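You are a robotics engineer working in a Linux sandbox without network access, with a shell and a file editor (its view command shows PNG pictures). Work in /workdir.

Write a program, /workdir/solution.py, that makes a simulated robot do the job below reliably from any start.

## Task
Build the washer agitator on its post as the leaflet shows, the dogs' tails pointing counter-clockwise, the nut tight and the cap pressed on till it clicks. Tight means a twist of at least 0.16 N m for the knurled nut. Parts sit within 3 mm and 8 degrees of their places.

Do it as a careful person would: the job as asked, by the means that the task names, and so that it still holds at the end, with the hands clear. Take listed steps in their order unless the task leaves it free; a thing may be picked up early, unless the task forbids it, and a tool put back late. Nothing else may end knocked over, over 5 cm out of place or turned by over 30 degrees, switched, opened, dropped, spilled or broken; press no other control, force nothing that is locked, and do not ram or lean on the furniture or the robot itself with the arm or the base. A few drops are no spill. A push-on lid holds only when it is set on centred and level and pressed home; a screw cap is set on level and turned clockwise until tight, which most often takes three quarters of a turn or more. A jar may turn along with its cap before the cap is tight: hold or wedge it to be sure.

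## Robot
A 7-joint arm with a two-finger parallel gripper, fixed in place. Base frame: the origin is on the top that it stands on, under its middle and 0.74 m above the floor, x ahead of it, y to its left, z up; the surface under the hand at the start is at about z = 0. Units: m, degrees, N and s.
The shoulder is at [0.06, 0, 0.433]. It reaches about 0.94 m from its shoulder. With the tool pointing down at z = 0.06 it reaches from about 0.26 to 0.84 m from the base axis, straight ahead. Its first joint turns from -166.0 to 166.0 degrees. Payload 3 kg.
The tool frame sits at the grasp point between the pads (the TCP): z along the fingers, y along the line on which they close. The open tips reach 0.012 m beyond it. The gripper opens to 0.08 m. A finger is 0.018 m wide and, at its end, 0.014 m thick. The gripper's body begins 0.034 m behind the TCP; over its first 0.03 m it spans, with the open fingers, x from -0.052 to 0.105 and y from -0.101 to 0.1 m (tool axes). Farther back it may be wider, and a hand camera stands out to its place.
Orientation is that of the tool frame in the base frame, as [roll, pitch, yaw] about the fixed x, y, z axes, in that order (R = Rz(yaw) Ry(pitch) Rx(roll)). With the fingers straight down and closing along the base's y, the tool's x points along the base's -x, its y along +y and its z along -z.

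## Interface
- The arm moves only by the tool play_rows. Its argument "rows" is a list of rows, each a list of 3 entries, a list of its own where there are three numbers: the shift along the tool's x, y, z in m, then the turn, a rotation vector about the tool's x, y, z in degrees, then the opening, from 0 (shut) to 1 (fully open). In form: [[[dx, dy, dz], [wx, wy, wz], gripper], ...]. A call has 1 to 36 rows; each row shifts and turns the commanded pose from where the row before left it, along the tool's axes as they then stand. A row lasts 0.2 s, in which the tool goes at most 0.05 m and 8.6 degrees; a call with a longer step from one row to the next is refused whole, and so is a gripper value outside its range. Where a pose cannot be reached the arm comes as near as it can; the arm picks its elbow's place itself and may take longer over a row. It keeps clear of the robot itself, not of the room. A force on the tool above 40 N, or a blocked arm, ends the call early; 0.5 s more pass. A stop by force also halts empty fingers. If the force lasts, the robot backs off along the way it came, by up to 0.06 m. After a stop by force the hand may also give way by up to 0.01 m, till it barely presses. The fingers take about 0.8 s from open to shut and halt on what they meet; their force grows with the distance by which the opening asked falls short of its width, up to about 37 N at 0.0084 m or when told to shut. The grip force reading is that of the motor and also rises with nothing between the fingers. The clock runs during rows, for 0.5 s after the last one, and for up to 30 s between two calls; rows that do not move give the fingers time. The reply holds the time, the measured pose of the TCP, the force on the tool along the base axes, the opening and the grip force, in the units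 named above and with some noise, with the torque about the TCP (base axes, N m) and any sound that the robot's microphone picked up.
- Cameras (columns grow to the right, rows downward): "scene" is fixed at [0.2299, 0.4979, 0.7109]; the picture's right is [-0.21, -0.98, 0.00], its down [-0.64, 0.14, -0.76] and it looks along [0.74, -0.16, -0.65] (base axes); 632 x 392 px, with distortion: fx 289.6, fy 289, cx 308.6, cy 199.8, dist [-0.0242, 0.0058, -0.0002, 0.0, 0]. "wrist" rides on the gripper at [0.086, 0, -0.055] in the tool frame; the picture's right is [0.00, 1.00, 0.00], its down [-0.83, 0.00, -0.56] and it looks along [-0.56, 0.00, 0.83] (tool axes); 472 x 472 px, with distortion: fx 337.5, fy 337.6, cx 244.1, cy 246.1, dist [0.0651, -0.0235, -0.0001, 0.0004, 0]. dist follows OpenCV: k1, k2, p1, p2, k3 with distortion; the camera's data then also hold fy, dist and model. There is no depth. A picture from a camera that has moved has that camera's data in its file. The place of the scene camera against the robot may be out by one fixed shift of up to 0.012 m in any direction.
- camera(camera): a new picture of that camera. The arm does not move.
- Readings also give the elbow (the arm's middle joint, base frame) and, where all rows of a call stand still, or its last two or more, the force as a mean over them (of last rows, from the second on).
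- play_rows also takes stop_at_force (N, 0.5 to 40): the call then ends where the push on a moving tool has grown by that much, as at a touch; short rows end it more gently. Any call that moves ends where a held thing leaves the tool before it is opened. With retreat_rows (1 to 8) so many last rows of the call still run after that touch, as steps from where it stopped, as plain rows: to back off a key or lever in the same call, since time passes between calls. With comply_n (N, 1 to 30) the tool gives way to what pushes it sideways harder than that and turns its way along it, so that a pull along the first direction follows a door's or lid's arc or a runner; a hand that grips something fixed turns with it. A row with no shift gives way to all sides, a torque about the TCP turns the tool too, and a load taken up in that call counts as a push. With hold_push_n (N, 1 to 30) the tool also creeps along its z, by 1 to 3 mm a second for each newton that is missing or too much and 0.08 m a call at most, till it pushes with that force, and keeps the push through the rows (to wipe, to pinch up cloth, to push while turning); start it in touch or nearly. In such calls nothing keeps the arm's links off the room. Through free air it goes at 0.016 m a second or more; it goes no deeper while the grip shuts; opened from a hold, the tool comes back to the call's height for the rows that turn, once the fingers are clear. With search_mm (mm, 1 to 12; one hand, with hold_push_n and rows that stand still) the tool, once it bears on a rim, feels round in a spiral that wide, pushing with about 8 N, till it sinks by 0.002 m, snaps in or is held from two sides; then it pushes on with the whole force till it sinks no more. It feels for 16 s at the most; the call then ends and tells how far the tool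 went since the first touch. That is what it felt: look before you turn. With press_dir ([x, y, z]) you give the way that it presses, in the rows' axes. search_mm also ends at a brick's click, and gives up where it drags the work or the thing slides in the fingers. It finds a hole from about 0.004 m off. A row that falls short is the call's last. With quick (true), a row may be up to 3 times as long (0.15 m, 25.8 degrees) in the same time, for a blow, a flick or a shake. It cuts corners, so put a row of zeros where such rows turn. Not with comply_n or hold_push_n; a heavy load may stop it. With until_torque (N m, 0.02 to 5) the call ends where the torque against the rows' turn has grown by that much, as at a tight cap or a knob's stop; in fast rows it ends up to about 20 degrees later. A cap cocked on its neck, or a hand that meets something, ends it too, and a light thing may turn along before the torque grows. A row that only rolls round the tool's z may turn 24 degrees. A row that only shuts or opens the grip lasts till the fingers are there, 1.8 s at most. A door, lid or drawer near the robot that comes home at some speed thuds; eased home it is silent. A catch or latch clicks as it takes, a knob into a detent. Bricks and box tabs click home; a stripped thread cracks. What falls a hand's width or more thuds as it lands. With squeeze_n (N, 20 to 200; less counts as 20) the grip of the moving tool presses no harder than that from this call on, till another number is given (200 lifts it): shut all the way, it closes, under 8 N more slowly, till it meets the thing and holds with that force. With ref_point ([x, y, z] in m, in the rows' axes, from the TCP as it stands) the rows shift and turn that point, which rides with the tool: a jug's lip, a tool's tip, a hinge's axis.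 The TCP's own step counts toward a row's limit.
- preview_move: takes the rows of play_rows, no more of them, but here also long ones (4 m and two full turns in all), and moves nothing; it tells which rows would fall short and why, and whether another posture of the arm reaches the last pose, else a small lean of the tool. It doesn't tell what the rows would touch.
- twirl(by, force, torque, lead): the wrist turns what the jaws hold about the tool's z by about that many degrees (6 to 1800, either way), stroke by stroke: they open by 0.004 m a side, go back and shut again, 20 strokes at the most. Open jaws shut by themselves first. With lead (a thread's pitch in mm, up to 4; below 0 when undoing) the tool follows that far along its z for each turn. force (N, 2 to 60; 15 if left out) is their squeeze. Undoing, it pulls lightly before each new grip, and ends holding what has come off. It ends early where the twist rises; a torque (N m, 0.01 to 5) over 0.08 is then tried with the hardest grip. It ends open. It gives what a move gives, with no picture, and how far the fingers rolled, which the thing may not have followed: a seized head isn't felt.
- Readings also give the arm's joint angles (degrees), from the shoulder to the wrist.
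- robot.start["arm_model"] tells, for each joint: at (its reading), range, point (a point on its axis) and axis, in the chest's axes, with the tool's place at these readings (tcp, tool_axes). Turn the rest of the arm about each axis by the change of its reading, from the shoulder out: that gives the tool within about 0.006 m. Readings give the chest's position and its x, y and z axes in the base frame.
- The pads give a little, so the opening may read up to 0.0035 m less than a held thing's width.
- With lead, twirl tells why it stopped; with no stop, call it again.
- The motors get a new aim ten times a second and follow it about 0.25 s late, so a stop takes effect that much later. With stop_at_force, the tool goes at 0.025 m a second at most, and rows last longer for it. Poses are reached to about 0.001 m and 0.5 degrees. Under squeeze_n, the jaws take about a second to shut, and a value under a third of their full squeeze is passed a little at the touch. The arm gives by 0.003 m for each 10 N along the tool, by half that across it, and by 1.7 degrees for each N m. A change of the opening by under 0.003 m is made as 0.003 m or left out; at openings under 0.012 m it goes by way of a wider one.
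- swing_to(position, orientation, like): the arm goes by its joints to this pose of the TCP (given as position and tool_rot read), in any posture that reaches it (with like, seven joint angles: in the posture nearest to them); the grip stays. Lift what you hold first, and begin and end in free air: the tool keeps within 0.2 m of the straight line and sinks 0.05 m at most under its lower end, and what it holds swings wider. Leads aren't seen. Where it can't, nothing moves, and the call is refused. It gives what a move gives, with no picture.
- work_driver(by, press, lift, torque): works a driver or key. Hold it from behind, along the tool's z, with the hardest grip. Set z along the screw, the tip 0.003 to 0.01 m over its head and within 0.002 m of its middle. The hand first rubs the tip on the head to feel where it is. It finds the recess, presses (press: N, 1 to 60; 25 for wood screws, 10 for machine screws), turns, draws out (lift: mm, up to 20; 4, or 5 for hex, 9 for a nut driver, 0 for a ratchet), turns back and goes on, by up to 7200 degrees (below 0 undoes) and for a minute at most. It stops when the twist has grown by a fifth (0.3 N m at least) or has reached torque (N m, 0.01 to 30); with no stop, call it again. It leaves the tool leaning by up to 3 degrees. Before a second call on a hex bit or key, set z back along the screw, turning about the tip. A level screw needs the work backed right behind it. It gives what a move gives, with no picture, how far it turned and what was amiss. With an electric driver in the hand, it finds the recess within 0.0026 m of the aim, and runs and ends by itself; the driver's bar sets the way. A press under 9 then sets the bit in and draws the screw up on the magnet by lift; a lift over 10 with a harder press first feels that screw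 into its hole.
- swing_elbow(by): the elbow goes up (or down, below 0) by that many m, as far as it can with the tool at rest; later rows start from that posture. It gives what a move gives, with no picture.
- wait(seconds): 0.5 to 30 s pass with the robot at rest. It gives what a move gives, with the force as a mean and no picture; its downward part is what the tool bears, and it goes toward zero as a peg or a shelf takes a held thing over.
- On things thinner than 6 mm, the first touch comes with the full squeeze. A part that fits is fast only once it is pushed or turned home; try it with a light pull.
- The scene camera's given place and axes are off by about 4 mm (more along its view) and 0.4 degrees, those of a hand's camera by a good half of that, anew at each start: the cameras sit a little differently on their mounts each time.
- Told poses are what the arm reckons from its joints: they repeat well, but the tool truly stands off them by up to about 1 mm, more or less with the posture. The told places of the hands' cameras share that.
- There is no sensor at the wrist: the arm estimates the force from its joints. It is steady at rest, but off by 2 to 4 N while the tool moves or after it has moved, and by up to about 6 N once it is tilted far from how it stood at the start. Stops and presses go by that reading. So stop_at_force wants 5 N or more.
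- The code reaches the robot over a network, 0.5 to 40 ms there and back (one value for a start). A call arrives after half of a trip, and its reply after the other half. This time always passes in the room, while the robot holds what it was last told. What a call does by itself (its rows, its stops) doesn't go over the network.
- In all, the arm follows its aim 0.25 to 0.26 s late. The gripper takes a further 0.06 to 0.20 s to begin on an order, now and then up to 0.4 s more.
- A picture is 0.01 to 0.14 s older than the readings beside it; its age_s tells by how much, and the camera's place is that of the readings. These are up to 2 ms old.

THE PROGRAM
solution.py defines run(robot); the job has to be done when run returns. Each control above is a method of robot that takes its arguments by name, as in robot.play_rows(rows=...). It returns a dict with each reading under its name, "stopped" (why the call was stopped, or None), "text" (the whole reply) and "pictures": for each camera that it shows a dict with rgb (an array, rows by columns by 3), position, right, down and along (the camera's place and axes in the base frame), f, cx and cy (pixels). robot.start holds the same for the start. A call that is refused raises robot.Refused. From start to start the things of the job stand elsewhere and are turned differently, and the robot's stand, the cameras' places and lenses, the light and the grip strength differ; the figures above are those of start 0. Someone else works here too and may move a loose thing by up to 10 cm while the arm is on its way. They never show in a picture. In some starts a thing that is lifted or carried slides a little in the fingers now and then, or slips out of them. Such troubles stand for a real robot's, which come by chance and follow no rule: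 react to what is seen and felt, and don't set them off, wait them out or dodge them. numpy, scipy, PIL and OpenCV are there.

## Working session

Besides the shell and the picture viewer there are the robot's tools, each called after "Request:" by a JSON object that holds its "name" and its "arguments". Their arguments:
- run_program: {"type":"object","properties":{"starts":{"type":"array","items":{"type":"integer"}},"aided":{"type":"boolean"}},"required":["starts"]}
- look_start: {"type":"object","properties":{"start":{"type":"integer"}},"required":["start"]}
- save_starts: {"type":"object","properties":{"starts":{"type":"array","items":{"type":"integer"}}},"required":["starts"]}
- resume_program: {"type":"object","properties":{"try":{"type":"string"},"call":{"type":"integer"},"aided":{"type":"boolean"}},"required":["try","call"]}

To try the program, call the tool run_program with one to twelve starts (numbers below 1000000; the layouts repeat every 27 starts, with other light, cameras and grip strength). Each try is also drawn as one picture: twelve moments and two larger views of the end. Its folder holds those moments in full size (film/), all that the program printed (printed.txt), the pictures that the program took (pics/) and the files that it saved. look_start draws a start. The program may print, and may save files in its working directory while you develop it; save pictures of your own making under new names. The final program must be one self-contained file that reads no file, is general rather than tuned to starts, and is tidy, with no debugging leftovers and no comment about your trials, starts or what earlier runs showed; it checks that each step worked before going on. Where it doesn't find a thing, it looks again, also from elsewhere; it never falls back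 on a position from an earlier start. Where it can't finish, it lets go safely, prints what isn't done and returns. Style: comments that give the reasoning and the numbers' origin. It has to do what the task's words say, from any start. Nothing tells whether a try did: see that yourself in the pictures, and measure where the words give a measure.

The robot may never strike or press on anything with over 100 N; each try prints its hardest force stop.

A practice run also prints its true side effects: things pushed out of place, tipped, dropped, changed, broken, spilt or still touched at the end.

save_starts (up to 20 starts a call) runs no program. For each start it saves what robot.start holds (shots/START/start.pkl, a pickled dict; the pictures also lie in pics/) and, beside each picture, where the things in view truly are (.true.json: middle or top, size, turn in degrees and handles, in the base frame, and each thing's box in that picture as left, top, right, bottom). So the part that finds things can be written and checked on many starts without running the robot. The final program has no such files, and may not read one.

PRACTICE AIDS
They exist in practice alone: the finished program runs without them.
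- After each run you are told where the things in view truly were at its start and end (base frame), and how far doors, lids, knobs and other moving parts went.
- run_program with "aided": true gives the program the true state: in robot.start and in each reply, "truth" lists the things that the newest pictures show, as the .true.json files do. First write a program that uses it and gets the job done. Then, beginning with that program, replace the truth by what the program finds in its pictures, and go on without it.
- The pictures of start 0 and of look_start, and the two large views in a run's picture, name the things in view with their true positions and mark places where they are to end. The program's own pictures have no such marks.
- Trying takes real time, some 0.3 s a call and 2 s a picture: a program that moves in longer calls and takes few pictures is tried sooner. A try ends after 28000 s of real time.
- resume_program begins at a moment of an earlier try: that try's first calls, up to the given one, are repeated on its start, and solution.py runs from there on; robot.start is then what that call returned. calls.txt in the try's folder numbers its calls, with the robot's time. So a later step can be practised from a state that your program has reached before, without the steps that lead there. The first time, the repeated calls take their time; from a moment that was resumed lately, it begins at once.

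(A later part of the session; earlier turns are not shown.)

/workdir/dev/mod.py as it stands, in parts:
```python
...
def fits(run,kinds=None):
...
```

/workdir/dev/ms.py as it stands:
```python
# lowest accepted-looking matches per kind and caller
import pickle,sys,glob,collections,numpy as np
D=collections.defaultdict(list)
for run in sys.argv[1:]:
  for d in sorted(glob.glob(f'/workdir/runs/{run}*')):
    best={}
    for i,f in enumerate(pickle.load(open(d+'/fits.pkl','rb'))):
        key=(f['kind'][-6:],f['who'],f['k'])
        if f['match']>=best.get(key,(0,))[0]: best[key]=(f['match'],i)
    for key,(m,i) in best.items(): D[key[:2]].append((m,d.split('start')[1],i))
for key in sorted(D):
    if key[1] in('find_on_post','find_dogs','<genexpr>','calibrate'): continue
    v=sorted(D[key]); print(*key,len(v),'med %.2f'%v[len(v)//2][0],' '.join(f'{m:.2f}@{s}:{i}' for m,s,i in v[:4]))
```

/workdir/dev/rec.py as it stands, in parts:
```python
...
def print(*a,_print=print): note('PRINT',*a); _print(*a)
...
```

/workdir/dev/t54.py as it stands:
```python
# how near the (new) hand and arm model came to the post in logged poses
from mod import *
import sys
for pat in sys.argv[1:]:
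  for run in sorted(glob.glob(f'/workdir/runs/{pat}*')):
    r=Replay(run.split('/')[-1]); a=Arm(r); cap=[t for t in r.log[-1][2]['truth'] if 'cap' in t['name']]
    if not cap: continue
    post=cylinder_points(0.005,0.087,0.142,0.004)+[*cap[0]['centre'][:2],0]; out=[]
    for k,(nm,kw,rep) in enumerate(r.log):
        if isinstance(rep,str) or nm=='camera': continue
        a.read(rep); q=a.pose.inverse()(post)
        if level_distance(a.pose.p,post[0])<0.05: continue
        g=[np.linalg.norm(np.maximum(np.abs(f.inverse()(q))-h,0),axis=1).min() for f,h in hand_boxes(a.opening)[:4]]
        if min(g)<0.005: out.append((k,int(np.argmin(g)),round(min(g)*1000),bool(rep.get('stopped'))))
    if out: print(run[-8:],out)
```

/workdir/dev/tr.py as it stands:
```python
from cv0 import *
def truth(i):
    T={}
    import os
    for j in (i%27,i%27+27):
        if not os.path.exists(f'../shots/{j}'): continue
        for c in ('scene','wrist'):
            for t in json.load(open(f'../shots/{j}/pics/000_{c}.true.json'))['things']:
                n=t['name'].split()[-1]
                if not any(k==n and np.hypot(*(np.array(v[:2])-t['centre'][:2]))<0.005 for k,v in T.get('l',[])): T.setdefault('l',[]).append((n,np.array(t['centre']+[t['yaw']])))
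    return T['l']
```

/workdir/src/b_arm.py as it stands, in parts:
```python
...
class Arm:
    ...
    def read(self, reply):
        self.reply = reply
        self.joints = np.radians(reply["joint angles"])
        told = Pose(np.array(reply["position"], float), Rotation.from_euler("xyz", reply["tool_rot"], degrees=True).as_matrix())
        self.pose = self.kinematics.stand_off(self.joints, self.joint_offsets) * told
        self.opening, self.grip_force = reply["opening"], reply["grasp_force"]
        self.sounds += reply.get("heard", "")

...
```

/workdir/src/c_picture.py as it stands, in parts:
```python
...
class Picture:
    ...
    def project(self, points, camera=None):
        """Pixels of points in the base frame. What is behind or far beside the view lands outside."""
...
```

```bash
cd /workdir/dev; python3 vf.py 044; python3 t54.py 044 2>&1 | tail -13 | cut -c1-160; python3 ms.py 044 | tail -20 | cut -c1-200
```

```text
44_start116  ring 0/55/0 cam 0/77/0 keeper 1/85/0 nut 0/137/0 camyaw -1 dogs [(0, 70), (-1, 70), (0, 70), (-2, 70)] ccw [13, 15, 14, 16]
44_start117  ring 0/55/0 cam 0/77/0 keeper 0/85/0 nut 0/137/0 camyaw 0 dogs [(0, 70), (0, 70), (0, 70), (0, 70)] ccw [14, 15, 13, 15]
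44_start118  ring 1/55/0 cam 1/77/0 keeper 1/85/0 nut 1/137/0 camyaw 1 dogs [(0, 70), (2, 70), (1, 70), (1, 70)] ccw [13, 14, 15, 14]
44_start119  ring 0/55/0 cam 0/77/0 keeper 0/85/0 nut 0/137/0 camyaw 0 dogs [(0, 70), (-1, 70), (1, 70), (0, 70)] ccw [13, 15, 13, 15]
44_start120  ring 0/55/0 cam 0/77/0 keeper 0/85/0 nut 0/137/0 camyaw -1 dogs [(0, 70), (0, 70), (0, 70), (0, 70)] ccw [13, 15, 15, 14]
44_start121  ring 1/55/0 cam 0/77/0 keeper 0/85/0 nut 0/137/0 camyaw 0 dogs [(1, 70), (0, 70), (0, 70), (1, 70)] ccw [14, 15, 13, 14]
44_start122  ring 2/55/0 cam 1/77/0 keeper 1/85/0 nut 1/137/0 camyaw 0 dogs [(1, 70), (0, 70), (0, 70), (0, 70)] ccw [12, 15, 15, 15]
44_start123  ring 1/55/0 cam 0/77/0 keeper 0/85/0 nut 0/137/0 camyaw -0 dogs [(0, 70), (0, 70), (0, 70), (0, 70)] ccw [14, 15, 14, 13]
44_start124  ring 1/55/0 cam 0/77/0 keeper 0/85/0 nut 0/137/0 camyaw -0 dogs [(0, 70), (0, 70), (0, 70), (0, 70)] ccw [13, 15, 15, 14]
44_start125  ring 1/55/0 cam 0/77/0 keeper 0/85/0 nut 0/137/0 camyaw 0 dogs [(1, 70), (0, 70), (0, 70), (0, 70)] ccw [13, 15, 14, 15]
44_start126  ring 1/55/0 cam 0/77/0 keeper 1/85/0 nut 0/137/0 camyaw -0 dogs [(0, 70), (0, 70), (2, 70), (0, 70)] ccw [15, 12, 11, 15]
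44_start127  ring 0/55/0 cam 1/77/0 keeper 1/85/0 nut 0/137/0 camyaw 1 dogs [(0, 70), (1, 70), (1, 70), (0, 70)] ccw [15, 14, 13, 15]
ed nut bench_measure 33 med 0.91 0.75@126:156 0.78@120:139 0.81@121:149 0.81@118:170
ed nut check_place 28 med 0.88 0.75@120:137 0.76@121:151 0.79@117:135 0.79@118:172
ed nut measure 50 med 0.86 0.77@120:138 0.78@126:160 0.80@121:175 0.81@119:127
ed nut set_on 12 med 0.87 0.79@126:166 0.83@125:143 0.83@127:143 0.85@122:137
et cam bench_measure 18 med 0.92 0.88@127:25 0.89@121:53 0.90@124:54 0.91@117:24
et cam check_place 29 med 0.88 0.06@121:26 0.08@126:25 0.14@124:27 0.69@120:29
et cam hover 97 med 0.86 0.70@116:111 0.70@126:129 0.73@117:46 0.73@120:105
et cam measure 48 med 0.83 0.65@120:31 0.66@127:30 0.67@118:79 0.70@120:33
et cam set_on 12 med 0.89 0.79@120:36 0.82@127:35 0.83@126:62 0.84@118:84
et dog bench_measure 137 med 1.00 0.85@118:14 0.88@122:15 0.89@118:35 0.92@125:90
et dog check_place 118 med 1.00 0.85@127:73 0.89@127:100 0.90@119:40 0.91@118:119
et dog measure 205 med 0.84 0.00@118:143 0.00@119:96 0.00@120:107 0.00@122:101
g ring bench_measure 14 med 0.87 0.69@119:13 0.70@122:13 0.74@118:34 0.74@121:13
g ring check_place 27 med 0.85 0.05@116:14 0.50@121:17 0.53@123:15 0.59@117:15
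g ring measure 50 med 0.80 0.56@127:19 0.58@120:20 0.60@116:34 0.60@126:18
g ring set_on 12 med 0.86 0.72@118:45 0.76@116:39 0.79@117:23 0.83@126:23
keeper bench_measure 18 med 1.00 0.88@127:113 0.95@120:113 0.97@116:52 0.98@124:133
keeper check_place 26 med 0.94 0.45@123:110 0.51@122:109 0.63@121:129 0.69@117:114
keeper measure 49 med 0.86 0.69@116:126 0.69@127:117 0.70@120:117 0.71@124:137
keeper set_on 12 med 0.88 0.77@116:127 0.78@126:145 0.81@120:122 0.84@124:142
```

Request:
{"name": "run_program", "arguments": {"starts": [128,129,130,131,132,133,134,135,136,137,138,139], "aided": true}}

```text
start 128: the program ran to its end; ended at 636 s after 332 calls; force stops 0; side effects: none; picture: runs/045_start128/film.png
truly, at the start (base frame, m): bearing ring middle [0.719, 0.097, 0.005], turned 111.0 degrees; ratchet cam middle [0.65, -0.123, 0.017], turned 44.0 degrees; ratchet dog middle [0.595, 0.227, 0.006], turned -117.0 degrees; ratchet dog middle [0.651, -0.001, 0.006], turned 70.0 degrees; ratchet dog middle [0.488, 0.154, 0.006], turned 136.0 degrees; ratchet dog middle [0.87, 0.194, 0.006], turned 134.0 degrees; dog keeper middle [0.834, -0.082, 0.008], turned -68.0 degrees; spiral auger middle [0.349, 0.148, 0.041], turned 33.0 degrees; knurled nut middle [0.58, 0.155, 0.01], turned -8.0 degrees; agitator cap middle [0.47, 0.228, 0.016], turned 88.0 degrees; leaflet middle [0.501, -0.32, 0.133], turned -173.0 degrees
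truly, at the end (base frame, m): spiral auger middle [0.534, 0.03, 0.091], turned 3.0 degrees; agitator cap middle [0.54, 0.03, 0.141], turned 43.0 degrees; leaflet middle [0.501, -0.32, 0.133], turned -173.0 degrees
The agitator is built.
calls 333 real 524 cpu 60

start 129: the program ran to its end; ended at 761 s after 401 calls; force stops 0; side effects: none; picture: runs/045_start129/film.png
truly, at the start (base frame, m): bearing ring middle [0.698, 0.228, 0.005], turned -153.0 degrees; ratchet cam middle [0.243, 0.143, 0.017], turned -124.0 degrees; ratchet dog middle [0.729, -0.002, 0.006], turned -130.0 degrees; ratchet dog middle [0.51, 0.212, 0.006], turned 4.0 degrees; ratchet dog middle [0.625, 0.26, 0.006], turned -62.0 degrees; ratchet dog middle [0.716, -0.063, 0.006], turned -41.0 degrees; dog keeper middle [0.635, 0.103, 0.008], turned -167.0 degrees; spiral auger middle [0.283, -0.046, 0.041], turned 72.0 degrees; knurled nut middle [0.434, 0.285, 0.01], turned -3.0 degrees; agitator cap middle [0.361, 0.233, 0.016], turned -46.0 degrees; leaflet middle [0.42, -0.258, 0.133], turned 178.0 degrees
truly, at the end (base frame, m): spiral auger middle [0.441, 0.075, 0.091], turned 102.0 degrees; agitator cap middle [0.439, 0.081, 0.141], turned -46.0 degrees; leaflet middle [0.42, -0.258, 0.133], turned 178.0 degrees
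Fitting the ratchet dog: the ratchet dog is not where it was.
Fitting the ratchet dog: a move was cut short (the held thing left the tool; the commanded pose is now the measured one).
The agitator is built.
calls 402 real 608 cpu 82

start 130: the program ran to its end; ended at 605 s after 324 calls; force stops 0; side effects: none; picture: runs/045_start130/film.png
truly, at the start (base frame, m): bearing ring middle [0.697, 0.353, 0.005], turned 118.0 degrees; ratchet cam middle [0.597, 0.274, 0.017], turned -26.0 degrees; ratchet dog middle [0.56, 0.448, 0.006], turned -20.0 degrees; ratchet dog middle [0.508, 0.434, 0.006], turned -128.0 degrees; ratchet dog middle [0.542, 0.582, 0.006], turned -94.0 degrees; ratchet dog middle [0.629, 0.384, 0.006], turned -52.0 degrees; dog keeper middle [0.387, 0.445, 0.008], turned 176.0 degrees; spiral auger middle [0.318, 0.163, 0.041], turned -99.0 degrees; knurled nut middle [0.338, 0.337, 0.01], turned 74.0 degrees; agitator cap middle [0.214, 0.312, 0.016], turned -135.0 degrees
truly, at the end (base frame, m): spiral auger middle [0.433, 0.267, 0.091], turned -100.0 degrees; agitator cap middle [0.432, 0.262, 0.141], turned -135.0 degrees; leaflet middle [0.739, 0.122, 0.133], turned -143.0 degrees
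Fitting the dog keeper: a move was cut short (stopped in row 7: the held thing left the tool; the commanded pose is now the measured one).
The agitator is built.
calls 325 real 505 cpu 53

start 131: the program ran to its end; ended at 631 s after 324 calls; force stops 0; side effects: none; picture: runs/045_start131/film.png
truly, at the start (base frame, m): bearing ring middle [0.478, 0.448, 0.005], turned 105.0 degrees; ratchet cam middle [0.485, 0.703, 0.017], turned 135.0 degrees; ratchet dog middle [0.244, 0.659, 0.006], turned 97.0 degrees; ratchet dog middle [0.426, 0.377, 0.006], turned 170.0 degrees; ratchet dog middle [0.519, 0.612, 0.006], turned 118.0 degrees; ratchet dog middle [0.431, 0.555, 0.006], turned -11.0 degrees; dog keeper middle [0.635, 0.505, 0.008], turned 134.0 degrees; spiral auger middle [0.197, 0.266, 0.041], turned 44.0 degrees; knurled nut middle [0.095, 0.457, 0.01], turned 31.0 degrees; agitator cap middle [0.162, 0.567, 0.016], turned -101.0 degrees; leaflet middle [0.434, 0.163, 0.133], turned -138.0 degrees
truly, at the end (base frame, m): spiral auger middle [0.286, 0.471, 0.091], turned 40.0 degrees; agitator cap middle [0.29, 0.474, 0.141], turned -102.0 degrees; leaflet middle [0.434, 0.163, 0.133], turned -138.0 degrees
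Fitting the cap: the cap is not where it was.
The agitator is built.
calls 325 real 519 cpu 53

start 132: the program ran to its end; ended at 573 s after 295 calls; force stops 0; side effects: none; picture: runs/045_start132/film.png
truly, at the start (base frame, m): bearing ring middle [0.566, 0.269, 0.005], turned 37.0 degrees; ratchet cam middle [0.687, -0.021, 0.017], turned 86.0 degrees; ratchet dog middle [0.474, 0.128, 0.006], turned 91.0 degrees; ratchet dog middle [0.722, -0.104, 0.006], turned 49.0 degrees; ratchet dog middle [0.587, 0.171, 0.006], turned -7.0 degrees; ratchet dog middle [0.799, -0.08, 0.006], turned 173.0 degrees; dog keeper middle [0.883, 0.162, 0.008], turned 4.0 degrees; spiral auger middle [0.268, -0.05, 0.041], turned -8.0 degrees; knurled nut middle [0.381, -0.126, 0.01], turned -128.0 degrees; agitator cap middle [0.344, 0.17, 0.016], turned -33.0 degrees; leaflet middle [0.535, -0.281, 0.133], turned -176.0 degrees
truly, at the end (base frame, m): spiral auger middle [0.484, 0.029, 0.091], turned 7.0 degrees; agitator cap middle [0.489, 0.03, 0.141], turned -63.0 degrees; leaflet middle [0.535, -0.281, 0.133], turned -176.0 degrees
The agitator is built.
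calls 296 real 459 cpu 49

start 133: the program ran to its end; ended at 617 s after 322 calls; force stops 0; side effects: none; picture: runs/045_start133/film.png
truly, at the start (base frame, m): bearing ring middle [0.755, 0.094, 0.005], turned -109.0 degrees; ratchet cam middle [0.536, 0.257, 0.017], turned -46.0 degrees; ratchet dog middle [0.442, 0.256, 0.006], turned -113.0 degrees; ratchet dog middle [0.622, 0.18, 0.006], turned 93.0 degrees; ratchet dog middle [0.649, 0.218, 0.006], turned 79.0 degrees; ratchet dog middle [0.592, -0.039, 0.006], turned -102.0 degrees; dog keeper middle [0.86, 0.107, 0.008], turned 91.0 degrees; spiral auger middle [0.354, -0.037, 0.041], turned 152.0 degrees; knurled nut middle [0.27, 0.095, 0.01], turned -43.0 degrees; agitator cap middle [0.358, 0.24, 0.016], turned 104.0 degrees; leaflet middle [0.529, -0.274, 0.133], turned 172.0 degrees
truly, at the end (base frame, m): spiral auger middle [0.495, 0.079, 0.091], turned 167.0 degrees; agitator cap middle [0.49, 0.08, 0.141], turned 59.0 degrees; leaflet middle [0.529, -0.274, 0.133], turned 172.0 degrees
Fitting the ratchet dog: the ratchet dog is not where it was.
The agitator is built.
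calls 323 real 516 cpu 56

start 134: the program ran to its end; ended at 1031 s after 583 calls; force stops 0; side effects: none; picture: runs/045_start134/film.png
truly, at the start (base frame, m): bearing ring middle [0.691, 0.133, 0.005], turned -87.0 degrees; ratchet cam middle [0.52, 0.335, 0.017], turned -29.0 degrees; ratchet dog middle [0.829, 0.244, 0.006], turned 77.0 degrees; ratchet dog middle [0.641, 0.328, 0.006], turned 114.0 degrees; ratchet dog middle [0.607, 0.286, 0.006], turned 113.0 degrees; ratchet dog middle [0.802, 0.294, 0.006], turned 125.0 degrees; dog keeper middle [0.58, -0.041, 0.008], turned -141.0 degrees; spiral auger middle [0.347, 0.029, 0.041], turned 39.0 degrees; knurled nut middle [0.427, 0.256, 0.01], turned -72.0 degrees; agitator cap middle [0.349, 0.188, 0.016], turned 95.0 degrees
truly, at the end (base frame, m): agitator cap middle [0.543, 0.341, 0.016], turned 92.0 degrees
Fitting the cap: a move was cut short (the held thing left the tool; the commanded pose is now the measured one).
Fitting the cap: a move was cut short (stopped in row 6: the force on the tool changed by as much as was asked; the commanded pose now lies on the row's line, as far along as the tool got).
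Fitting the cap: a move was cut short (stopped in row 5: the force on the tool changed by as much as was asked; the commanded pose now lies on the row's line, as far along as the tool got).
Fitting the cap: a move was cut short (stopped in row 5: the force on the tool changed by as much as was asked; the commanded pose now lies on the row's line, as far along as the tool got).
Fitting the cap: the cap is not where it was.
Fitting the cap: a move was cut short (stopped in row 6: the force on the tool changed by as much as was asked; the commanded pose now lies on the row's line, as far along as the tool got).
Fitting the cap: the cap is not where it was.
Fitting the cap: the cap is not where it was.
Stopped: fitting the cap failed 8 times. Not done: cap.
calls 584 real 751 cpu 90

start 135: the program ran to its end; ended at 622 s after 322 calls; force stops 0; side effects: none; picture: runs/045_start135/film.png
truly, at the start (base frame, m): bearing ring middle [0.416, 0.257, 0.005], turned -115.0 degrees; ratchet cam middle [0.765, 0.195, 0.017], turned -174.0 degrees; ratchet dog middle [0.671, 0.251, 0.006], turned -178.0 degrees; ratchet dog middle [0.853, 0.09, 0.006], turned -122.0 degrees; ratchet dog middle [0.64, -0.045, 0.006], turned -23.0 degrees; ratchet dog middle [0.749, 0.001, 0.006], turned -150.0 degrees; dog keeper middle [0.704, 0.087, 0.008], turned 168.0 degrees; spiral auger middle [0.498, -0.009, 0.041], turned -81.0 degrees; knurled nut middle [0.403, 0.127, 0.01], turned 107.0 degrees; agitator cap middle [0.583, 0.281, 0.016], turned -100.0 degrees; leaflet middle [0.562, -0.231, 0.133], turned -178.0 degrees
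truly, at the end (base frame, m): spiral auger middle [0.536, 0.135, 0.091], turned -51.0 degrees; agitator cap middle [0.54, 0.13, 0.141], turned -115.0 degrees; leaflet middle [0.562, -0.231, 0.133], turned -178.0 degrees
Fitting the ratchet dog: the ratchet dog is not where it was.
The agitator is built.
calls 323 real 505 cpu 58

start 136: the program ran to its end; ended at 721 s after 391 calls; force stops 0; side effects: none; picture: runs/045_start136/film.png
truly, at the start (base frame, m): bearing ring middle [0.779, 0.159, 0.005], turned 9.0 degrees; ratchet cam middle [0.505, 0.199, 0.017], turned -9.0 degrees; ratchet dog middle [0.887, 0.116, 0.006], turned 137.0 degrees; ratchet dog middle [0.728, 0.096, 0.006], turned -177.0 degrees; ratchet dog middle [0.831, 0.047, 0.006], turned 39.0 degrees; ratchet dog middle [0.725, -0.052, 0.006], turned -120.0 degrees; dog keeper middle [0.597, -0.145, 0.008], turned 66.0 degrees; spiral auger middle [0.378, 0.007, 0.041], turned -111.0 degrees; knurled nut middle [0.696, 0.0, 0.01], turned 126.0 degrees; agitator cap middle [0.38, 0.219, 0.016], turned -161.0 degrees
truly, at the end (base frame, m): spiral auger middle [0.542, 0.035, 0.091], turned -111.0 degrees; agitator cap middle [0.54, 0.029, 0.141], turned 154.0 degrees; leaflet middle [0.565, -0.328, 0.133], turned -178.0 degrees
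Fitting the ratchet dog: the ratchet dog is not where it was.
Fitting the ratchet dog: the fingers did not close on the ratchet dog.
The agitator is built.
calls 392 real 592 cpu 77

start 137: the program ran to its end; ended at 653 s after 354 calls; force stops 0; side effects: none; picture: runs/045_start137/film.png
truly, at the start (base frame, m): bearing ring middle [0.703, 0.193, 0.005], turned -116.0 degrees; ratchet cam middle [0.379, 0.115, 0.017], turned 87.0 degrees; ratchet dog middle [0.312, 0.204, 0.006], turned 0.0 degrees; ratchet dog middle [0.22, 0.26, 0.006], turned -136.0 degrees; ratchet dog middle [0.514, -0.007, 0.006], turned -149.0 degrees; ratchet dog middle [0.431, 0.012, 0.006], turned -72.0 degrees; dog keeper middle [0.409, 0.385, 0.008], turned 126.0 degrees; spiral auger middle [0.639, 0.306, 0.041], turned -152.0 degrees; knurled nut middle [0.581, 0.454, 0.01], turned -136.0 degrees; agitator cap middle [0.822, 0.373, 0.016], turned 143.0 degrees
truly, at the end (base frame, m): spiral auger middle [0.489, 0.24, 0.091], turned -92.0 degrees; agitator cap middle [0.488, 0.234, 0.141], turned -157.0 degrees; leaflet middle [0.212, 0.459, 0.133], turned 43.0 degrees
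Fitting the ratchet dog: there is nothing under the ratchet dog.
The agitator is built.
calls 355 real 533 cpu 61

start 138: the program ran to its end; ended at 908 s after 484 calls; force stops 0; side effects: none; picture: runs/045_start138/film.png
truly, at the start (base frame, m): bearing ring middle [0.342, 0.364, 0.005], turned 123.0 degrees; ratchet cam middle [0.486, 0.446, 0.017], turned -85.0 degrees; ratchet dog middle [0.245, 0.246, 0.006], turned 22.0 degrees; ratchet dog middle [0.641, 0.558, 0.006], turned -72.0 degrees; ratchet dog middle [0.622, 0.611, 0.006], turned -157.0 degrees; ratchet dog middle [0.402, 0.403, 0.006], turned -123.0 degrees; dog keeper middle [0.743, 0.288, 0.008], turned -177.0 degrees; spiral auger middle [0.309, 0.13, 0.041], turned -19.0 degrees; knurled nut middle [0.298, 0.312, 0.01], turned -110.0 degrees; agitator cap middle [0.202, 0.288, 0.016], turned -132.0 degrees; leaflet middle [0.599, -0.045, 0.133], turned -150.0 degrees
truly, at the end (base frame, m): spiral auger middle [0.426, 0.264, 0.091], turned -19.0 degrees; agitator cap middle [0.432, 0.262, 0.141], turned -177.0 degrees; leaflet middle [0.599, -0.045, 0.133], turned -150.0 degrees
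Fitting the ratchet cam: the ratchet cam is not where it was.
Fitting the ratchet dog: a move was cut short (the held thing left the tool; the commanded pose is now the measured one).
Fitting the ratchet dog: a move was cut short (stopped in row 5: the held thing left the tool; the commanded pose is now the measured one).
The agitator is built.
calls 485 real 704 cpu 104

start 139: the program ran to its end; ended at 625 s after 322 calls; force stops 0; side effects: none; picture: runs/045_start139/film.png
truly, at the start (base frame, m): bearing ring middle [0.61, 0.167, 0.005], turned 75.0 degrees; ratchet cam middle [0.874, 0.034, 0.017], turned -94.0 degrees; ratchet dog middle [0.667, 0.185, 0.006], turned -166.0 degrees; ratchet dog middle [0.661, -0.034, 0.006], turned 19.0 degrees; ratchet dog middle [0.733, 0.241, 0.006], turned 70.0 degrees; ratchet dog middle [0.813, 0.148, 0.006], turned 62.0 degrees; dog keeper middle [0.739, 0.069, 0.008], turned 31.0 degrees; spiral auger middle [0.328, -0.021, 0.041], turned -90.0 degrees; knurled nut middle [0.375, 0.233, 0.01], turned -26.0 degrees; agitator cap middle [0.482, 0.193, 0.016], turned 79.0 degrees; leaflet middle [0.554, -0.296, 0.133], turned -176.0 degrees
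truly, at the end (base frame, m): spiral auger middle [0.54, 0.036, 0.091], turned -89.0 degrees; agitator cap middle [0.54, 0.03, 0.141], turned 66.0 degrees; leaflet middle [0.554, -0.296, 0.133], turned -176.0 degrees
Fitting the cap: a move was cut short (stopped in row 7: the held thing left the tool; the commanded pose is now the measured one).
The agitator is built.
calls 323 real 485 cpu 51
```

```bash
cd /workdir; n=$(grep -n "^install cap" runs/045_start134/notes.txt | head -1 | cut -d: -f1); tail -n +$n runs/045_start134/notes.txt | grep -v " swing " | cut -c1-170 | head -120
```

```text
install cap  
inspect cap
 L143 #300 cap m1.00 p[348.8 188.2 0.2] yaw-0.0 lean0.0 d[0.3 -0.1 -0.0] r[-0.  0. -0.]
pick cap 
  grip cost 0.4 heading -150 tilt 20
  #301 play_ 1  t592.3 p[382.7 206.8 183.0] F[1.4, 0.7, 2.5] o72.9 g0.1  
 L144 #303 cap m0.96 p[348.6 188.0 0.2] yaw0.0 lean0.0 d[-0.2 -0.2 0.0] r[-0.  0.  0.]
  #304 play_ 18 {'stop_at_force': 8} t598.0 p[348.3 187.7 20.3] F[0.7, 1.5, 2.2] o72.9 g0.1  
 L145 #305 cap m0.97 p[348.5 188.0 0.2] yaw-0.0 lean0.0 d[-0.0 -0.0 -0.0] r[-0. -0. -0.]
  #306 play_ 1  t599.5 p[348.3 187.7 20.2] F[0.6, 1.3, 2.2] o54.5 g44.7  
  #307 play_ 7  t601.4 p[360.0 194.7 70.3] F[0.8, 2.0, 0.0] o54.5 g45.0  
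 L146 #308 cap m0.93 p[360.6 194.9 50.3] yaw0.0 lean0.1 d[-0.3 0.2 0.0] r[-0.   0.1 -0. ]
TROUBLE in install: a move was cut short (the held thing left the tool; the commanded pose is now the measured one)
PRINT Fitting the cap: a move was cut short (the held thing left the tool; the commanded pose is now the measured one).
install cap  
empty_hand
  #310 play_ 1  t604.0 p[367.2 198.8 169.6] F[-0.7, 1.8, 2.0] o9.9 g0.0  
  #311 play_ 8  t606.2 p[386.4 210.5 235.4] F[0.1, 2.8, 0.5] o9.9 g0.0  
  #312 play_ 1  t607.5 p[386.4 210.4 235.3] F[0.3, 2.8, 0.5] o79.9 g0.2  
  #313 play_ 1  t608.2 p[386.4 210.4 235.3] F[0.2, 2.7, 0.6] o79.9 g0.0  
resume_on_post cap
 L147 #317 cap m0.20 p[533.5 124.5 126.2] yaw0.1 lean0.0 d[-6.1 -5.5 -0.0] r[ 0. -0. -0.]
 L148 #317 cap m0.12 p[533.6 124.5 126.3] yaw0.1 lean0.6 d[0.1 -0.0 0.1] r[0.1 0.6 0. ]
 L149 #317 cap m0.21 p[533.6 125.4 129.2] yaw0.1 lean0.0 d[-6.1 -4.6 -0.0] r[ 0. -0.  0.]
 L150 #317 cap m0.11 p[533.5 125.4 129.2] yaw0.1 lean0.7 d[-0.1 -0.0 -0.0] r[ 0.2 -0.7 -0. ]
 L151 #317 cap m0.15 p[533.4 127.3 132.2] yaw0.1 lean0.0 d[-6.3 -2.8 -0.0] r[ 0. -0.  0.]
 L152 #317 cap m0.11 p[533.2 127.1 132.4] yaw0.1 lean1.0 d[-0.2 -0.1 0.1] r[ 0.6 -0.8  0. ]
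 L153 #317 cap m0.14 p[534.3 125.1 135.2] yaw0.1 lean0.0 d[-5.4 -4.9 -0.0] r[ 0. -0.  0.]
 L154 #317 cap m0.12 p[534.4 125.1 135.2] yaw0.1 lean0.7 d[0.1 0.0 0.0] r[-0.2  0.7  0. ]
 L155 #317 cap m0.24 p[533.1 124.0 138.2] yaw0.1 lean0.0 d[-6.5 -6.0 -0.0] r[ 0. -0. -0.]
 L156 #317 cap m0.07 p[533.2 124.0 138.3] yaw0.1 lean0.4 d[0.0 -0.0 0.1] r[ 0.1  0.4 -0. ]
 L157 #317 cap m0.14 p[533.9 124.8 141.2] yaw0.1 lean0.0 d[-5.8 -5.2 -0.0] r[ 0. -0.  0.]
 L158 #317 cap m0.04 p[533.9 124.8 141.2] yaw0.1 lean0.3 d[-0.0 0.0 -0.1] r[-0.2 -0.2 -0. ]
survey_again
  parts cap[384 116]
inspect cap
 L159 #332 cap m0.69 p[386.6 115.7 0.2] yaw-0.0 lean0.0 d[-0.8 -0.5 -0.0] r[-0.  0. -0.]
pick cap 
  grip cost 0.5 heading 150 tilt 0
  #333 play_ 1  t641.6 p[404.8 149.4 183.2] F[0.3, 0.7, 2.7] o72.9 g0.0  
 L160 #335 cap m0.64 p[390.1 115.4 0.2] yaw0.0 lean0.0 d[3.4 -0.3 0.0] r[-0.  0.  0.]
  #336 play_ 18 {'stop_at_force': 8} t648.1 p[390.4 115.1 17.8] F[2.0, 1.7, 0.6] o72.9 g0.1  
 L161 #337 cap m0.35 p[387.3 116.6 0.2] yaw-0.0 lean0.0 d[-2.7 1.3 0.0] r[ 0. -0. -0.]
  #338 play_ 1  t649.8 p[390.4 115.0 17.8] F[2.1, 1.9, 0.6] o54.5 g45.2  
  #339 play_ 7  t651.7 p[389.9 114.8 69.8] F[0.5, 2.4, -0.2] o54.5 g44.7  
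 L162 #340 cap m0.95 p[388.8 115.3 57.4] yaw0.0 lean0.4 d[-2.2 -0.1 5.1] r[-0.1 -0.4  0. ]
set_on 
  #344 play_ 4 {'stop_at_force': 8} t657.1 p[541.1 130.4 174.7] F[-0.3, 2.0, -0.7] o53.8 g42.3  
 L163 #345 cap m0.74 p[539.9 130.3 160.4] yaw29.8 lean0.3 d[0.1 0.0 -1.8] r[ 0.  -0.3  0. ]
 L164 #345 base m0.53 p[539.8 130.0 0.1] yaw0.2 lean0.0 d[0.1 -0.0 -0.2] r[-0.  -0.   0.1]
  #346 play_ 3  t658.3 p[541.0 130.5 175.9] F[0.3, 1.2, -0.7] o53.8 g41.8  
  #347 play_ 9 {'stop_at_force': 8} t660.0 p[540.9 130.3 164.4] F[0.7, 0.9, -1.1] o53.8 g41.9  stopped in row 6: TOUCH
TROUBLE in set_on: a move was cut short (stopped in row 6: the force on the tool changed by as much as was asked; the commanded pose now lies on the row's line, as far al
TROUBLE in install: a move was cut short (stopped in row 6: the force on the tool changed by as much as was asked; the commanded pose now lies on the row's line, as far a
PRINT Fitting the cap: a move was cut short (stopped in row 6: the force on the tool changed by as much as was asked; the commanded pose now lies on the row's line, as fa
install cap  
empty_hand
  #348 play_ 3 {'stop_at_force': 12} t661.1 p[540.5 130.4 168.4] F[1.5, 0.5, -1.7] o53.8 g41.5  
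put_aside
put_down 
  #352 play_ 12 {'stop_at_force': 6} t667.9 p[393.4 330.7 17.8] F[0.2, 1.5, -0.4] o53.8 g41.8  stopped in row 12: TOUCH
  #353 play_ 1  t668.8 p[393.4 330.7 17.7] F[-0.1, 1.6, -0.7] o64.0 g0.1  
  #354 play_ 8  t670.9 p[392.8 329.5 87.8] F[-1.0, 1.5, 1.4] o64.0 g0.1  
  #355 play_ 1  t672.0 p[392.8 329.5 87.7] F[-1.0, 1.4, 1.6] o79.9 g0.1  
resume_on_post cap
 L165 #359 cap m0.20 p[533.5 124.8 126.2] yaw0.1 lean0.0 d[-6.2 -5.2 -0.0] r[ 0. -0. -0.]
 L166 #359 cap m0.17 p[533.5 124.8 126.3] yaw0.1 lean0.4 d[0.1 -0.0 0.1] r[0.4 0.2 0. ]
 L167 #359 cap m0.21 p[533.6 125.5 129.2] yaw0.1 lean0.0 d[-6.1 -4.6 -0.0] r[ 0. -0.  0.]
 L168 #359 cap m0.14 p[533.6 125.4 129.3] yaw0.1 lean0.6 d[-0.0 -0.1 0.1] r[ 0.5 -0.4  0. ]
 L169 #359 cap m0.18 p[533.1 127.3 132.2] yaw0.1 lean0.0 d[-6.5 -2.8 -0.0] r[ 0. -0. -0.]
 L170 #359 cap m0.11 p[533.0 127.2 132.2] yaw0.1 lean0.4 d[-0.1 -0.0 -0.0] r[ 0.  -0.4 -0. ]
 L171 #359 cap m0.18 p[533.4 126.8 135.2] yaw0.1 lean0.0 d[-6.3 -3.2 -0.0] r[ 0. -0.  0.]
 L172 #359 cap m0.14 p[533.4 126.9 135.2] yaw0.1 lean0.4 d[0.1 0.0 -0.0] r[-0.   0.4  0. ]
 L173 #359 cap m0.15 p[533.5 124.1 138.2] yaw0.1 lean0.0 d[-6.2 -5.9 -0.0] r[ 0. -0.  0.]
 L174 #359 cap m0.09 p[533.5 124.0 138.3] yaw0.1 lean0.6 d[0.0 -0.1 0.1] r[ 0.6 -0.1 -0. ]
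 L175 #359 cap m0.15 p[533.9 125.0 141.2] yaw0.1 lean0.0 d[-5.8 -5.0 -0.0] r[0. 0. 0.]
 L176 #359 cap m0.08 p[533.9 125.0 141.3] yaw0.1 lean0.4 d[-0.0 -0.0 0.0] r[ 0.3 -0.3  0. ]
survey_again
  parts cap[386 334]
inspect cap
 L177 #374 cap m0.64 p[387.8 330.0 0.2] yaw-0.0 lean0.0 d[-1.4 -0.2 -0.0] r[-0.  0. -0.]
pick cap 
  grip cost 0.2 heading 165 tilt 0
  #375 play_ 1  t706.9 p[424.3 342.3 183.6] F[0.7, -0.7, 3.5] o72.9 g0.0  
 L178 #377 cap m0.60 p[391.7 329.3 0.2] yaw0.0 lean0.0 d[3.9 -0.7 0.0] r[ 0. -0.  0.]
  #378 play_ 18 {'stop_at_force': 8} t713.2 p[391.6 329.2 17.5] F[-0.6, 0.5, 1.8] o72.9 g0.1  
 L179 #379 cap m0.36 p[389.0 330.6 0.2] yaw-0.0 lean0.0 d[-2.7 1.3 0.0] r[-0. -0. -0.]
  #380 play_ 1  t714.9 p[391.6 329.2 17.6] F[-0.7, 0.5, 1.9] o55.4 g44.4  
  #381 play_ 7  t716.9 p[391.8 328.9 69.5] F[-0.1, 0.8, 1.4] o55.4 g45.0  
 L180 #382 cap m1.00 p[390.9 329.0 57.2] yaw0.0 lean0.5 d[-2.0 0.8 5.0] r[ 0.1 -0.5  0. ]
set_on 
  #386 play_ 4 {'stop_at_force': 8} t722.7 p[540.3 130.3 174.3] F[-0.1, -0.5, 1.1] o55.4 g44.5  
 L181 #387 cap m0.68 p[539.5 130.0 162.1] yaw30.2 lean1.0 d[0.2 -0.0 0.1] r[-0.  -0.8 -0. ]
 L182 #387 base m0.59 p[539.7 130.1 -0.1] yaw-0.2 lean0.0 d[0.0 0.0 -0.3] r[ 0.  -0.  -0.3]
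  #388 play_ 3  t723.9 p[540.1 130.2 174.1] F[0.4, 0.4, 1.1] o55.4 g44.9  
  #389 play_ 9 {'stop_at_force': 8} t725.5 p[540.3 130.3 164.2] F[-0.6, 0.2, 1.1] o55.4 g44.7  stopped in row 5: TOUCH
TROUBLE in set_on: a move was cut short (stopped in row 5: the force on the tool changed by as much as was asked; the commanded pose now lies on the row's line, as far al
TROUBLE in install: a move was cut short (stopped in row 5: the force on the tool changed by as much as was asked; the commanded pose now lies on the row's line, as far a
PRINT Fitting the cap: a move was cut short (stopped in row 5: the force on the tool changed by as much as was asked; the commanded pose now lies on the row's line, as fa
install cap  
empty_hand
  #390 play_ 3 {'stop_at_force': 12} t726.6 p[540.3 130.2 166.3] F[-1.3, 0.8, -0.3] o55.4 g45.2  
put_aside
put_down 
  #394 play_ 12 {'stop_at_force': 6} t733.5 p[540.8 342.6 17.7] F[-1.4, 0.7, 1.3] o55.4 g45.2  stopped in row 12: TOUCH
  #395 play_ 1  t734.4 p[540.8 342.5 17.6] F[-1.0, 1.0, 0.4] o65.3 g0.1  
  #396 play_ 8  t736.6 p[540.7 342.2 87.3] F[-0.4, 0.4, 2.0] o65.3 g0.1  
  #397 play_ 1  t737.5 p[540.7 342.2 87.3] F[-0.4, 0.3, 2.2] o79.9 g0.1  
resume_on_post cap
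 L183 #401 cap m0.21 p[533.5 126.1 126.2] yaw0.1 lean0.0 d[-6.2 -3.9 -0.0] r[ 0. -0.  0.]
 L184 #401 cap m0.17 p[533.5 126.2 126.2] yaw0.1 lean0.9 d[0.0 0.1 -0.0] r[ 0.2 -0.8 -0. ]
 L185 #401 cap m0.22 p[533.6 124.7 129.2] yaw0.1 lean0.0 d[-6.0 -5.4 -0.0] r[ 0. -0. -0.]
 L186 #401 cap m0.18 p[533.7 124.7 129.2] yaw0.1 lean0.0 d[0.1 0.0 -0.0] r[ 0. -0.  0.]
 L187 #401 cap m0.18 p[533.3 127.2 132.2] yaw0.1 lean0.0 d[-6.3 -2.9 -0.0] r[ 0. -0.  0.]
 L188 #401 cap m0.14 p[533.2 127.1 132.2] yaw0.1 lean1.3 d[-0.2 -0.1 -0.1] r[ 0.5 -1.1  0. ]
 L189 #401 cap m0.15 p[533.4 127.2 135.2] yaw0.1 lean0.0 d[-6.3 -2.9 -0.0] r[ 0. -0.  0.]
 L190 #401 cap m0.11 p[533.3 127.0 135.3] yaw0.1 lean0.7 d[-0.1 -0.1 0.1] r[ 0.5 -0.4  0. ]
 L191 #401 cap m0.20 p[533.4 124.9 138.2] yaw0.1 lean0.0 d[-6.3 -5.2 -0.0] r[ 0. -0.  0.]
 L192 #401 cap m0.14 p[533.4 124.9 138.2] yaw0.1 lean0.4 d[0.0 0.0 -0.1] r[-0.3  0.2 -0. ]
 L193 #401 cap m0.19 p[534.1 124.7 141.2] yaw0.1 lean0.0 d[-5.5 -5.3 -0.0] r[ 0. -0.  0.]
```

View /workdir/runs/045_start134/film.png

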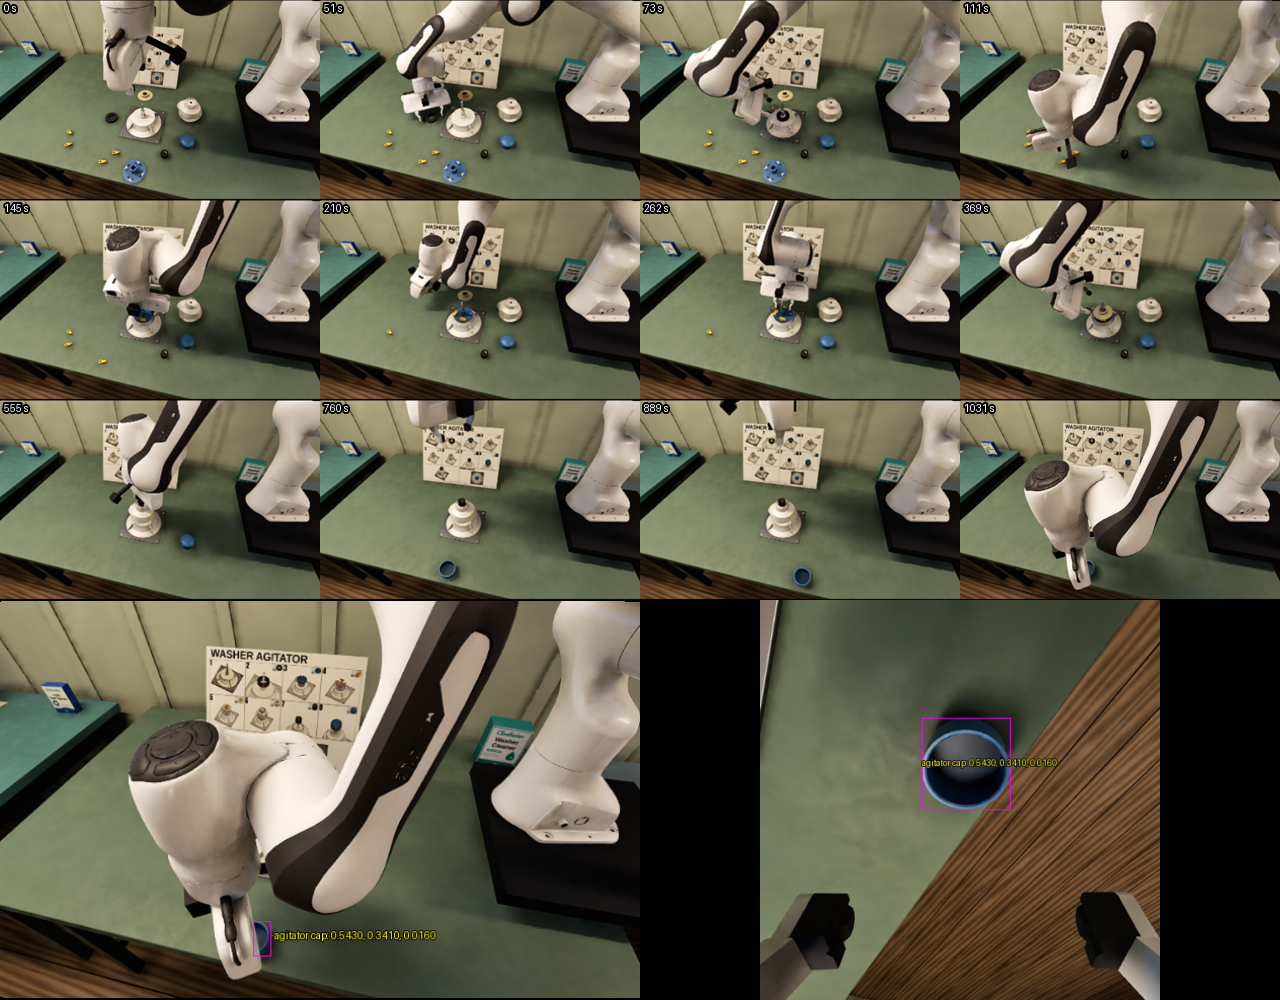

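```bash
cd /workdir; ls runs | cut -c1-3 | sort | uniq -c | awk '{printf "%s:%s ",$2,$1}'; echo; cat > dev/drops.py <<'E'
import glob,re,sys,collections
seen=set(); C=collections.defaultdict(list)
for f in sorted(glob.glob('/workdir/runs/0*/notes.txt')):
    run=f.split('/')[-2]; L=open(f).read().split('\n')
    for i,l in enumerate(L):
        if l.startswith('PRINT Fitting') and ('left the tool' in l or 'slipped out' in l):
            name=l.split(':')[0][18:]
            z=None
            for m in L[i::-1]:
                g=re.search(r'#\d+ (\w+).* p\[(\S+) (\S+) (\S+)\]',m)
                if g and not m.startswith(' L'): z=float(g.group(4)); op=g.group(1); break
            j=i+1
            while j<len(L) and not L[j].startswith('set_on'): j+=1
            rolls=sum(m.startswith('roll_over') for m in L[i:j])
            key=(run.split('start')[1],name,round(z/10))
            if key in seen: continue
            seen.add(key); C[name].append(f"{run.replace('_start',':')} z{z:.0f}{op[:2]}"+('R'*rolls))
for k,v in C.items(): print(k,len(v),' | '.join(v))
E
python3 dev/drops.py; ls runs | sed 's/.*start//' | sort -u | wc -l
```

```text
003:1 004:1 005:1 006:1 007:1 008:1 009:12 010:1 011:1 012:1 013:1 014:1 015:1 016:1 017:1 018:1 019:2 020:1 021:6 022:1 023:1 024:1 025:6 026:3 027:4 028:4 029:6 030:4 031:2 032:2 033:2 034:2 035:2 036:9 037:9 039:10 040:5 041:12 042:12 043:12 044:12 045:12 
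bearing ring 1 030:22 z219sw
cap 7 035:25 z154pl | 035:26 z156pl | 037:65 z70pl | 041:81 z56pl | 044:118 z70pl | 045:134 z170sw | 045:139 z70pl
ratchet dog 14 036:55 z60pl | 036:56 z109sw | 040:79 z62pl | 041:82 z182sw | 041:84 z182sw | 041:84 z58sw | 041:90 z97swR | 042:102 z154swRR | 042:102 z56swR | 043:111 z56sw | 043:111 z181swR | 043:113 z113swR | 045:129 z170swRR | 045:138 z56swRR
spiral auger 2 037:65 z122pl | 041:84 z122pl
ratchet cam 3 039:73 z69pl | 043:106 z72pl | 044:118 z75pl
dog keeper 3 040:79 z61pl | 043:111 z60pl | 045:130 z60pl
knurled nut 1 044:121 z188sw
113
```

```bash
cd /workdir; cat dev/tk.py; cat dev/mod.py; cd dev; python3 tk.py 045_start134 cap | cut -c1-200 | head -30; python3 vf.py 045_start12 045_start13[0-35-9] 2>&1 | tail -12
```

```text
import pickle,sys
L=pickle.load(open(f'/workdir/runs/{sys.argv[1]}/log.pkl','rb'))
last=set()
for k,(n,kw,r) in enumerate(L):
    if isinstance(r,dict) and n=='camera' and (len(sys.argv)<4 or int(sys.argv[3])<=k<=int(sys.argv[4])):
        for t in r.get('truth',[]):
            if sys.argv[2] in t['name']:
                key=(tuple(round(c/0.003) for c in t['centre']),round(t['tilt']/4))
                if key not in last: last.add(key); print(k,t['centre'],t['yaw'],t['tilt'],end=' | ')
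print()
import glob,os
src=''.join(open(f).read() for f in sorted(glob.glob('/workdir/src/[a-y]_*.py')))
exec(compile(src,'all','exec'),globals())
import pickle,json
from cv0 import mont, loadpic, grid
from tr import truth
np.set_printoptions(precision=4,suppress=True,linewidth=170)
def told(p,R,pic):
    return Pose(np.array(p),R).inverse()*Picture(pic).camera
def loadp(f,opening=0.08):
    d=pickle.load(open(f,'rb')); m=told(d['p'],d['R'],d['pic']); return Picture(d['pic'],m,m,opening)
def startpics(i):
    s=pickle.load(open(f'/workdir/shots/{i}/start.pkl','rb'))
    m=told(s['position'],Rotation.from_euler('xyz',s['tool_rot'],degrees=True).as_matrix(),s['pictures']['wrist'])
    return Picture(s['pictures']['scene']),Picture(s['pictures']['wrist'],m,m,0.08)
def overlay(picture,pose,edges,blockers,half=None,zoom=2,reach=2):
    sh=in_sight(picture,pose,edges,blockers)
    px,n=pixels_and_normals(picture,pose,sh); off,w=nearest_edges(picture,px,n,reach)
    im=cv2.resize(picture.rgb.astype(np.uint8),None,fx=zoom,fy=zoom,interpolation=cv2.INTER_CUBIC)
    for p,o,ww in zip(px,off,w):
        c=(0,255,0) if (abs(o)<1 and ww>0.1) else (255,0,0)
        cv2.circle(im,tuple(np.round(((p+0.5)*zoom-0.5)*4).astype(int).tolist()),4,c,-1,cv2.LINE_AA,2)
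    if half:
        u,v=((px.max(0)+px.min(0))/2*zoom).astype(int) if len(px) else (236*zoom,236*zoom); h=int(half*zoom)
        im=cv2.copyMakeBorder(im,h,h,h,h,0)[v:v+2*h,u:u+2*h]
    return im
class Replay:
    class Refused(Exception): pass
    def __init__(self,run):
        d=sorted(glob.glob(f'/workdir/runs/{run}*'))[-1]; self.dir=d
        self.log=pickle.load(open(d+'/log.pkl','rb')); self.start=self.log[0][2]; self.k=0
    def __getattr__(self,name):
        def call(**kw):
            self.k+=1; n,k0,r=self.log[self.k]
            if n!=name: raise RuntimeError(f'replay diverged at {self.k}: {name} vs {n}')
            if isinstance(r,str): raise self.Refused(r)
            return r
        return call
    def pics(self,mount=None):
        a=Arm(self); out=[]; a.mount=mount or a.mount
        for k,(n,kw,r) in enumerate(self.log):
            if n=='camera': out.append((k,Picture(r['pictures']['wrist'],a)))
            elif not isinstance(r,str): a.read(r)
        return out

KINDS={k.name:k for k in (BASE,*STEPS)}
def fits(run,kinds=None):
    d=sorted(glob.glob(f'/workdir/runs/{run}*'))[-1]
    L=pickle.load(open(d+'/log.pkl','rb')); F=pickle.load(open(d+'/fits.pkl','rb')); out=[]; P=lambda q: None if q is None else Pose(*q)
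    for i,f in enumerate(F):
        if (kinds and f['kind'] not in kinds) or f['k'] is None: continue
        r=L[f['k']][2]; p=Picture(r['pictures']['wrist']); p.camera=P(f['camera']); p.tool=P(f['tool'])
        p.usable=np.unpackbits(f['usable'])[:p.usable.size].reshape(p.usable.shape).astype(np.float32)
        out.append(dict(f,i=i,run=run,picture=p,kind=KINDS[f['kind']],guess=P(f['guess']),frame=P(f['frame']),pose=P(f['pose']),others=[Thing(KINDS[n],P(q)) for n,q in f['others']],truth=r.get('truth')))
    return out
3 [0.349, 0.188, 0.016] 95.0 0 | 308 [0.361, 0.195, 0.065] 95.0 0 | 315 [0.388, 0.116, 0.016] -55.0 180 | 340 [0.387, 0.116, 0.067] -55.0 180 | 345 [0.537, 0.13, 0.172] -28.0 180 | 357 [0.389, 0.331, 
45_start128  ring 0/55/0 cam 0/77/0 keeper 1/85/0 nut 0/137/0 camyaw 0 dogs [(0, 70), (0, 70), (1, 70), (0, 70)] ccw [15, 14, 13, 15]
45_start129  ring 1/55/0 cam 1/77/0 keeper 1/85/0 nut 1/137/0 camyaw 0 dogs [(0, 70), (1, 70), (1, 70), (1, 70)] ccw [15, 13, 13, 14]
45_start130  ring 1/55/0 cam 0/77/0 keeper 1/85/0 nut 1/137/0 camyaw 0 dogs [(2, 70), (0, 70), (-1, 70), (0, 70)] ccw [12, 15, 16, 16]
45_start131  ring 1/55/0 cam 1/77/0 keeper 1/85/0 nut 0/137/0 camyaw 0 dogs [(0, 70), (0, 70), (-1, 70), (0, 70)] ccw [12, 15, 16, 15]
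45_start132  ring 0/55/0 cam 0/77/0 keeper 0/85/0 nut 1/137/0 camyaw 0 dogs [(0, 70), (0, 70), (0, 70), (0, 70)] ccw [15, 16, 13, 15]
45_start133  ring 0/55/0 cam 0/77/0 keeper 1/85/0 nut 0/137/0 camyaw -1 dogs [(0, 70), (0, 70), (-2, 70), (0, 70)] ccw [11, 14, 16, 14]
45_start135  ring 1/55/0 cam 0/77/0 keeper 0/85/0 nut 0/137/0 camyaw -0 dogs [(-1, 70), (0, 70), (0, 70), (0, 70)] ccw [15, 16, 13, 15]
45_start136  ring 1/55/0 cam 1/77/0 keeper 1/85/0 nut 1/137/0 camyaw 0 dogs [(0, 70), (0, 70), (0, 70), (2, 70)] ccw [17, 14, 14, 12]
45_start137  ring 1/55/0 cam 1/77/0 keeper 1/85/0 nut 1/137/0 camyaw 0 dogs [(1, 70), (0, 70), (-2, 70), (2, 70)] ccw [13, 17, 17, 13]
45_start138  ring 0/55/0 cam 1/77/0 keeper 1/85/0 nut 1/137/0 camyaw 1 dogs [(-1, 70), (0, 70), (0, 70), (-1, 70)] ccw [16, 15, 14, 16]
45_start139  ring 1/55/0 cam 0/77/0 keeper 0/85/0 nut 0/137/0 camyaw 0 dogs [(-2, 70), (1, 70), (0, 70), (-1, 70)] ccw [16, 14, 16, 16]
```

```bash
cd /workdir/dev; cp -r ../src ../tmp/src_v10; cat > t60.py <<'E'
from mod import *
F=[f for f in fits('045_start134',['cap']) if f['who'] in('bench_measure','check_place') and f['k']>320]
ims=[]
for f in F[:6]:
    t=[t for t in f['truth'] if 'cap' in t['name']][0]; p=f['picture']
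    c=p.project(np.array(t['centre'])); 
    print(f['k'],f['who'],round(f['match'],2),t['centre'],t['tilt'],t.get('size'))
    im=cv2.getRectSubPix(p.rgb.astype(np.uint8),(200,200),tuple(map(float,c)))
    ims.append(cv2.resize(im,None,fx=2,fy=2,interpolation=cv2.INTER_CUBIC))
cv2.imwrite('/workdir/tmp/m.png',np.vstack([np.hstack(ims[:3]),np.hstack(ims[3:6])])[:,:,::-1])
E
python3 t60.py; ls *.py | tr '\n' ' '
```

```text
332 bench_measure 0.69 [0.388, 0.116, 0.016] 180 [0.054, 0.054, 0.031]
335 check_place 0.64 [0.388, 0.116, 0.016] 180 [0.054, 0.054, 0.031]
337 check_place 0.35 [0.388, 0.116, 0.016] 180 [0.054, 0.054, 0.031]
374 bench_measure 0.64 [0.389, 0.331, 0.016] 180 [0.054, 0.054, 0.031]
377 check_place 0.6 [0.389, 0.331, 0.016] 180 [0.054, 0.054, 0.031]
379 check_place 0.36 [0.389, 0.331, 0.016] 180 [0.054, 0.054, 0.031]
cal.py cv0.py drops.py e1.py e2.py e3.py e4.py e40.py e41.py e42.py e5.py e6.py e7.py e8.py e9.py ed.py edit1.py edit2.py ev.py ev2.py jj.py lay.py lib0.py mod.py ms.py p1.py rec.py rp.py sh.py t1.py t10.py t11.py t12.py t13.py t14.py t15.py t16.py t17.py t18.py t19.py t2.py t20.py t21.py t22.py t23.py t24.py t25.py t26.py t27.py t28.py t29.py t3.py t30.py t31.py t32.py t33.py t34.py t35.py t36.py t37.py t38.py t39.py t4.py t40.py t41.py t42.py t43.py t44.py t45.py t46.py t47.py t48.py t49.py t5.py t50.py t51.py t52.py t53.py t54.py t55.py t56.py t6.py t60.py t7.py t8.py t9.py th.py tk.py tr.py ty.py vf.py x_fall.py x_nut.py x_post.py x_roll.py 
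```

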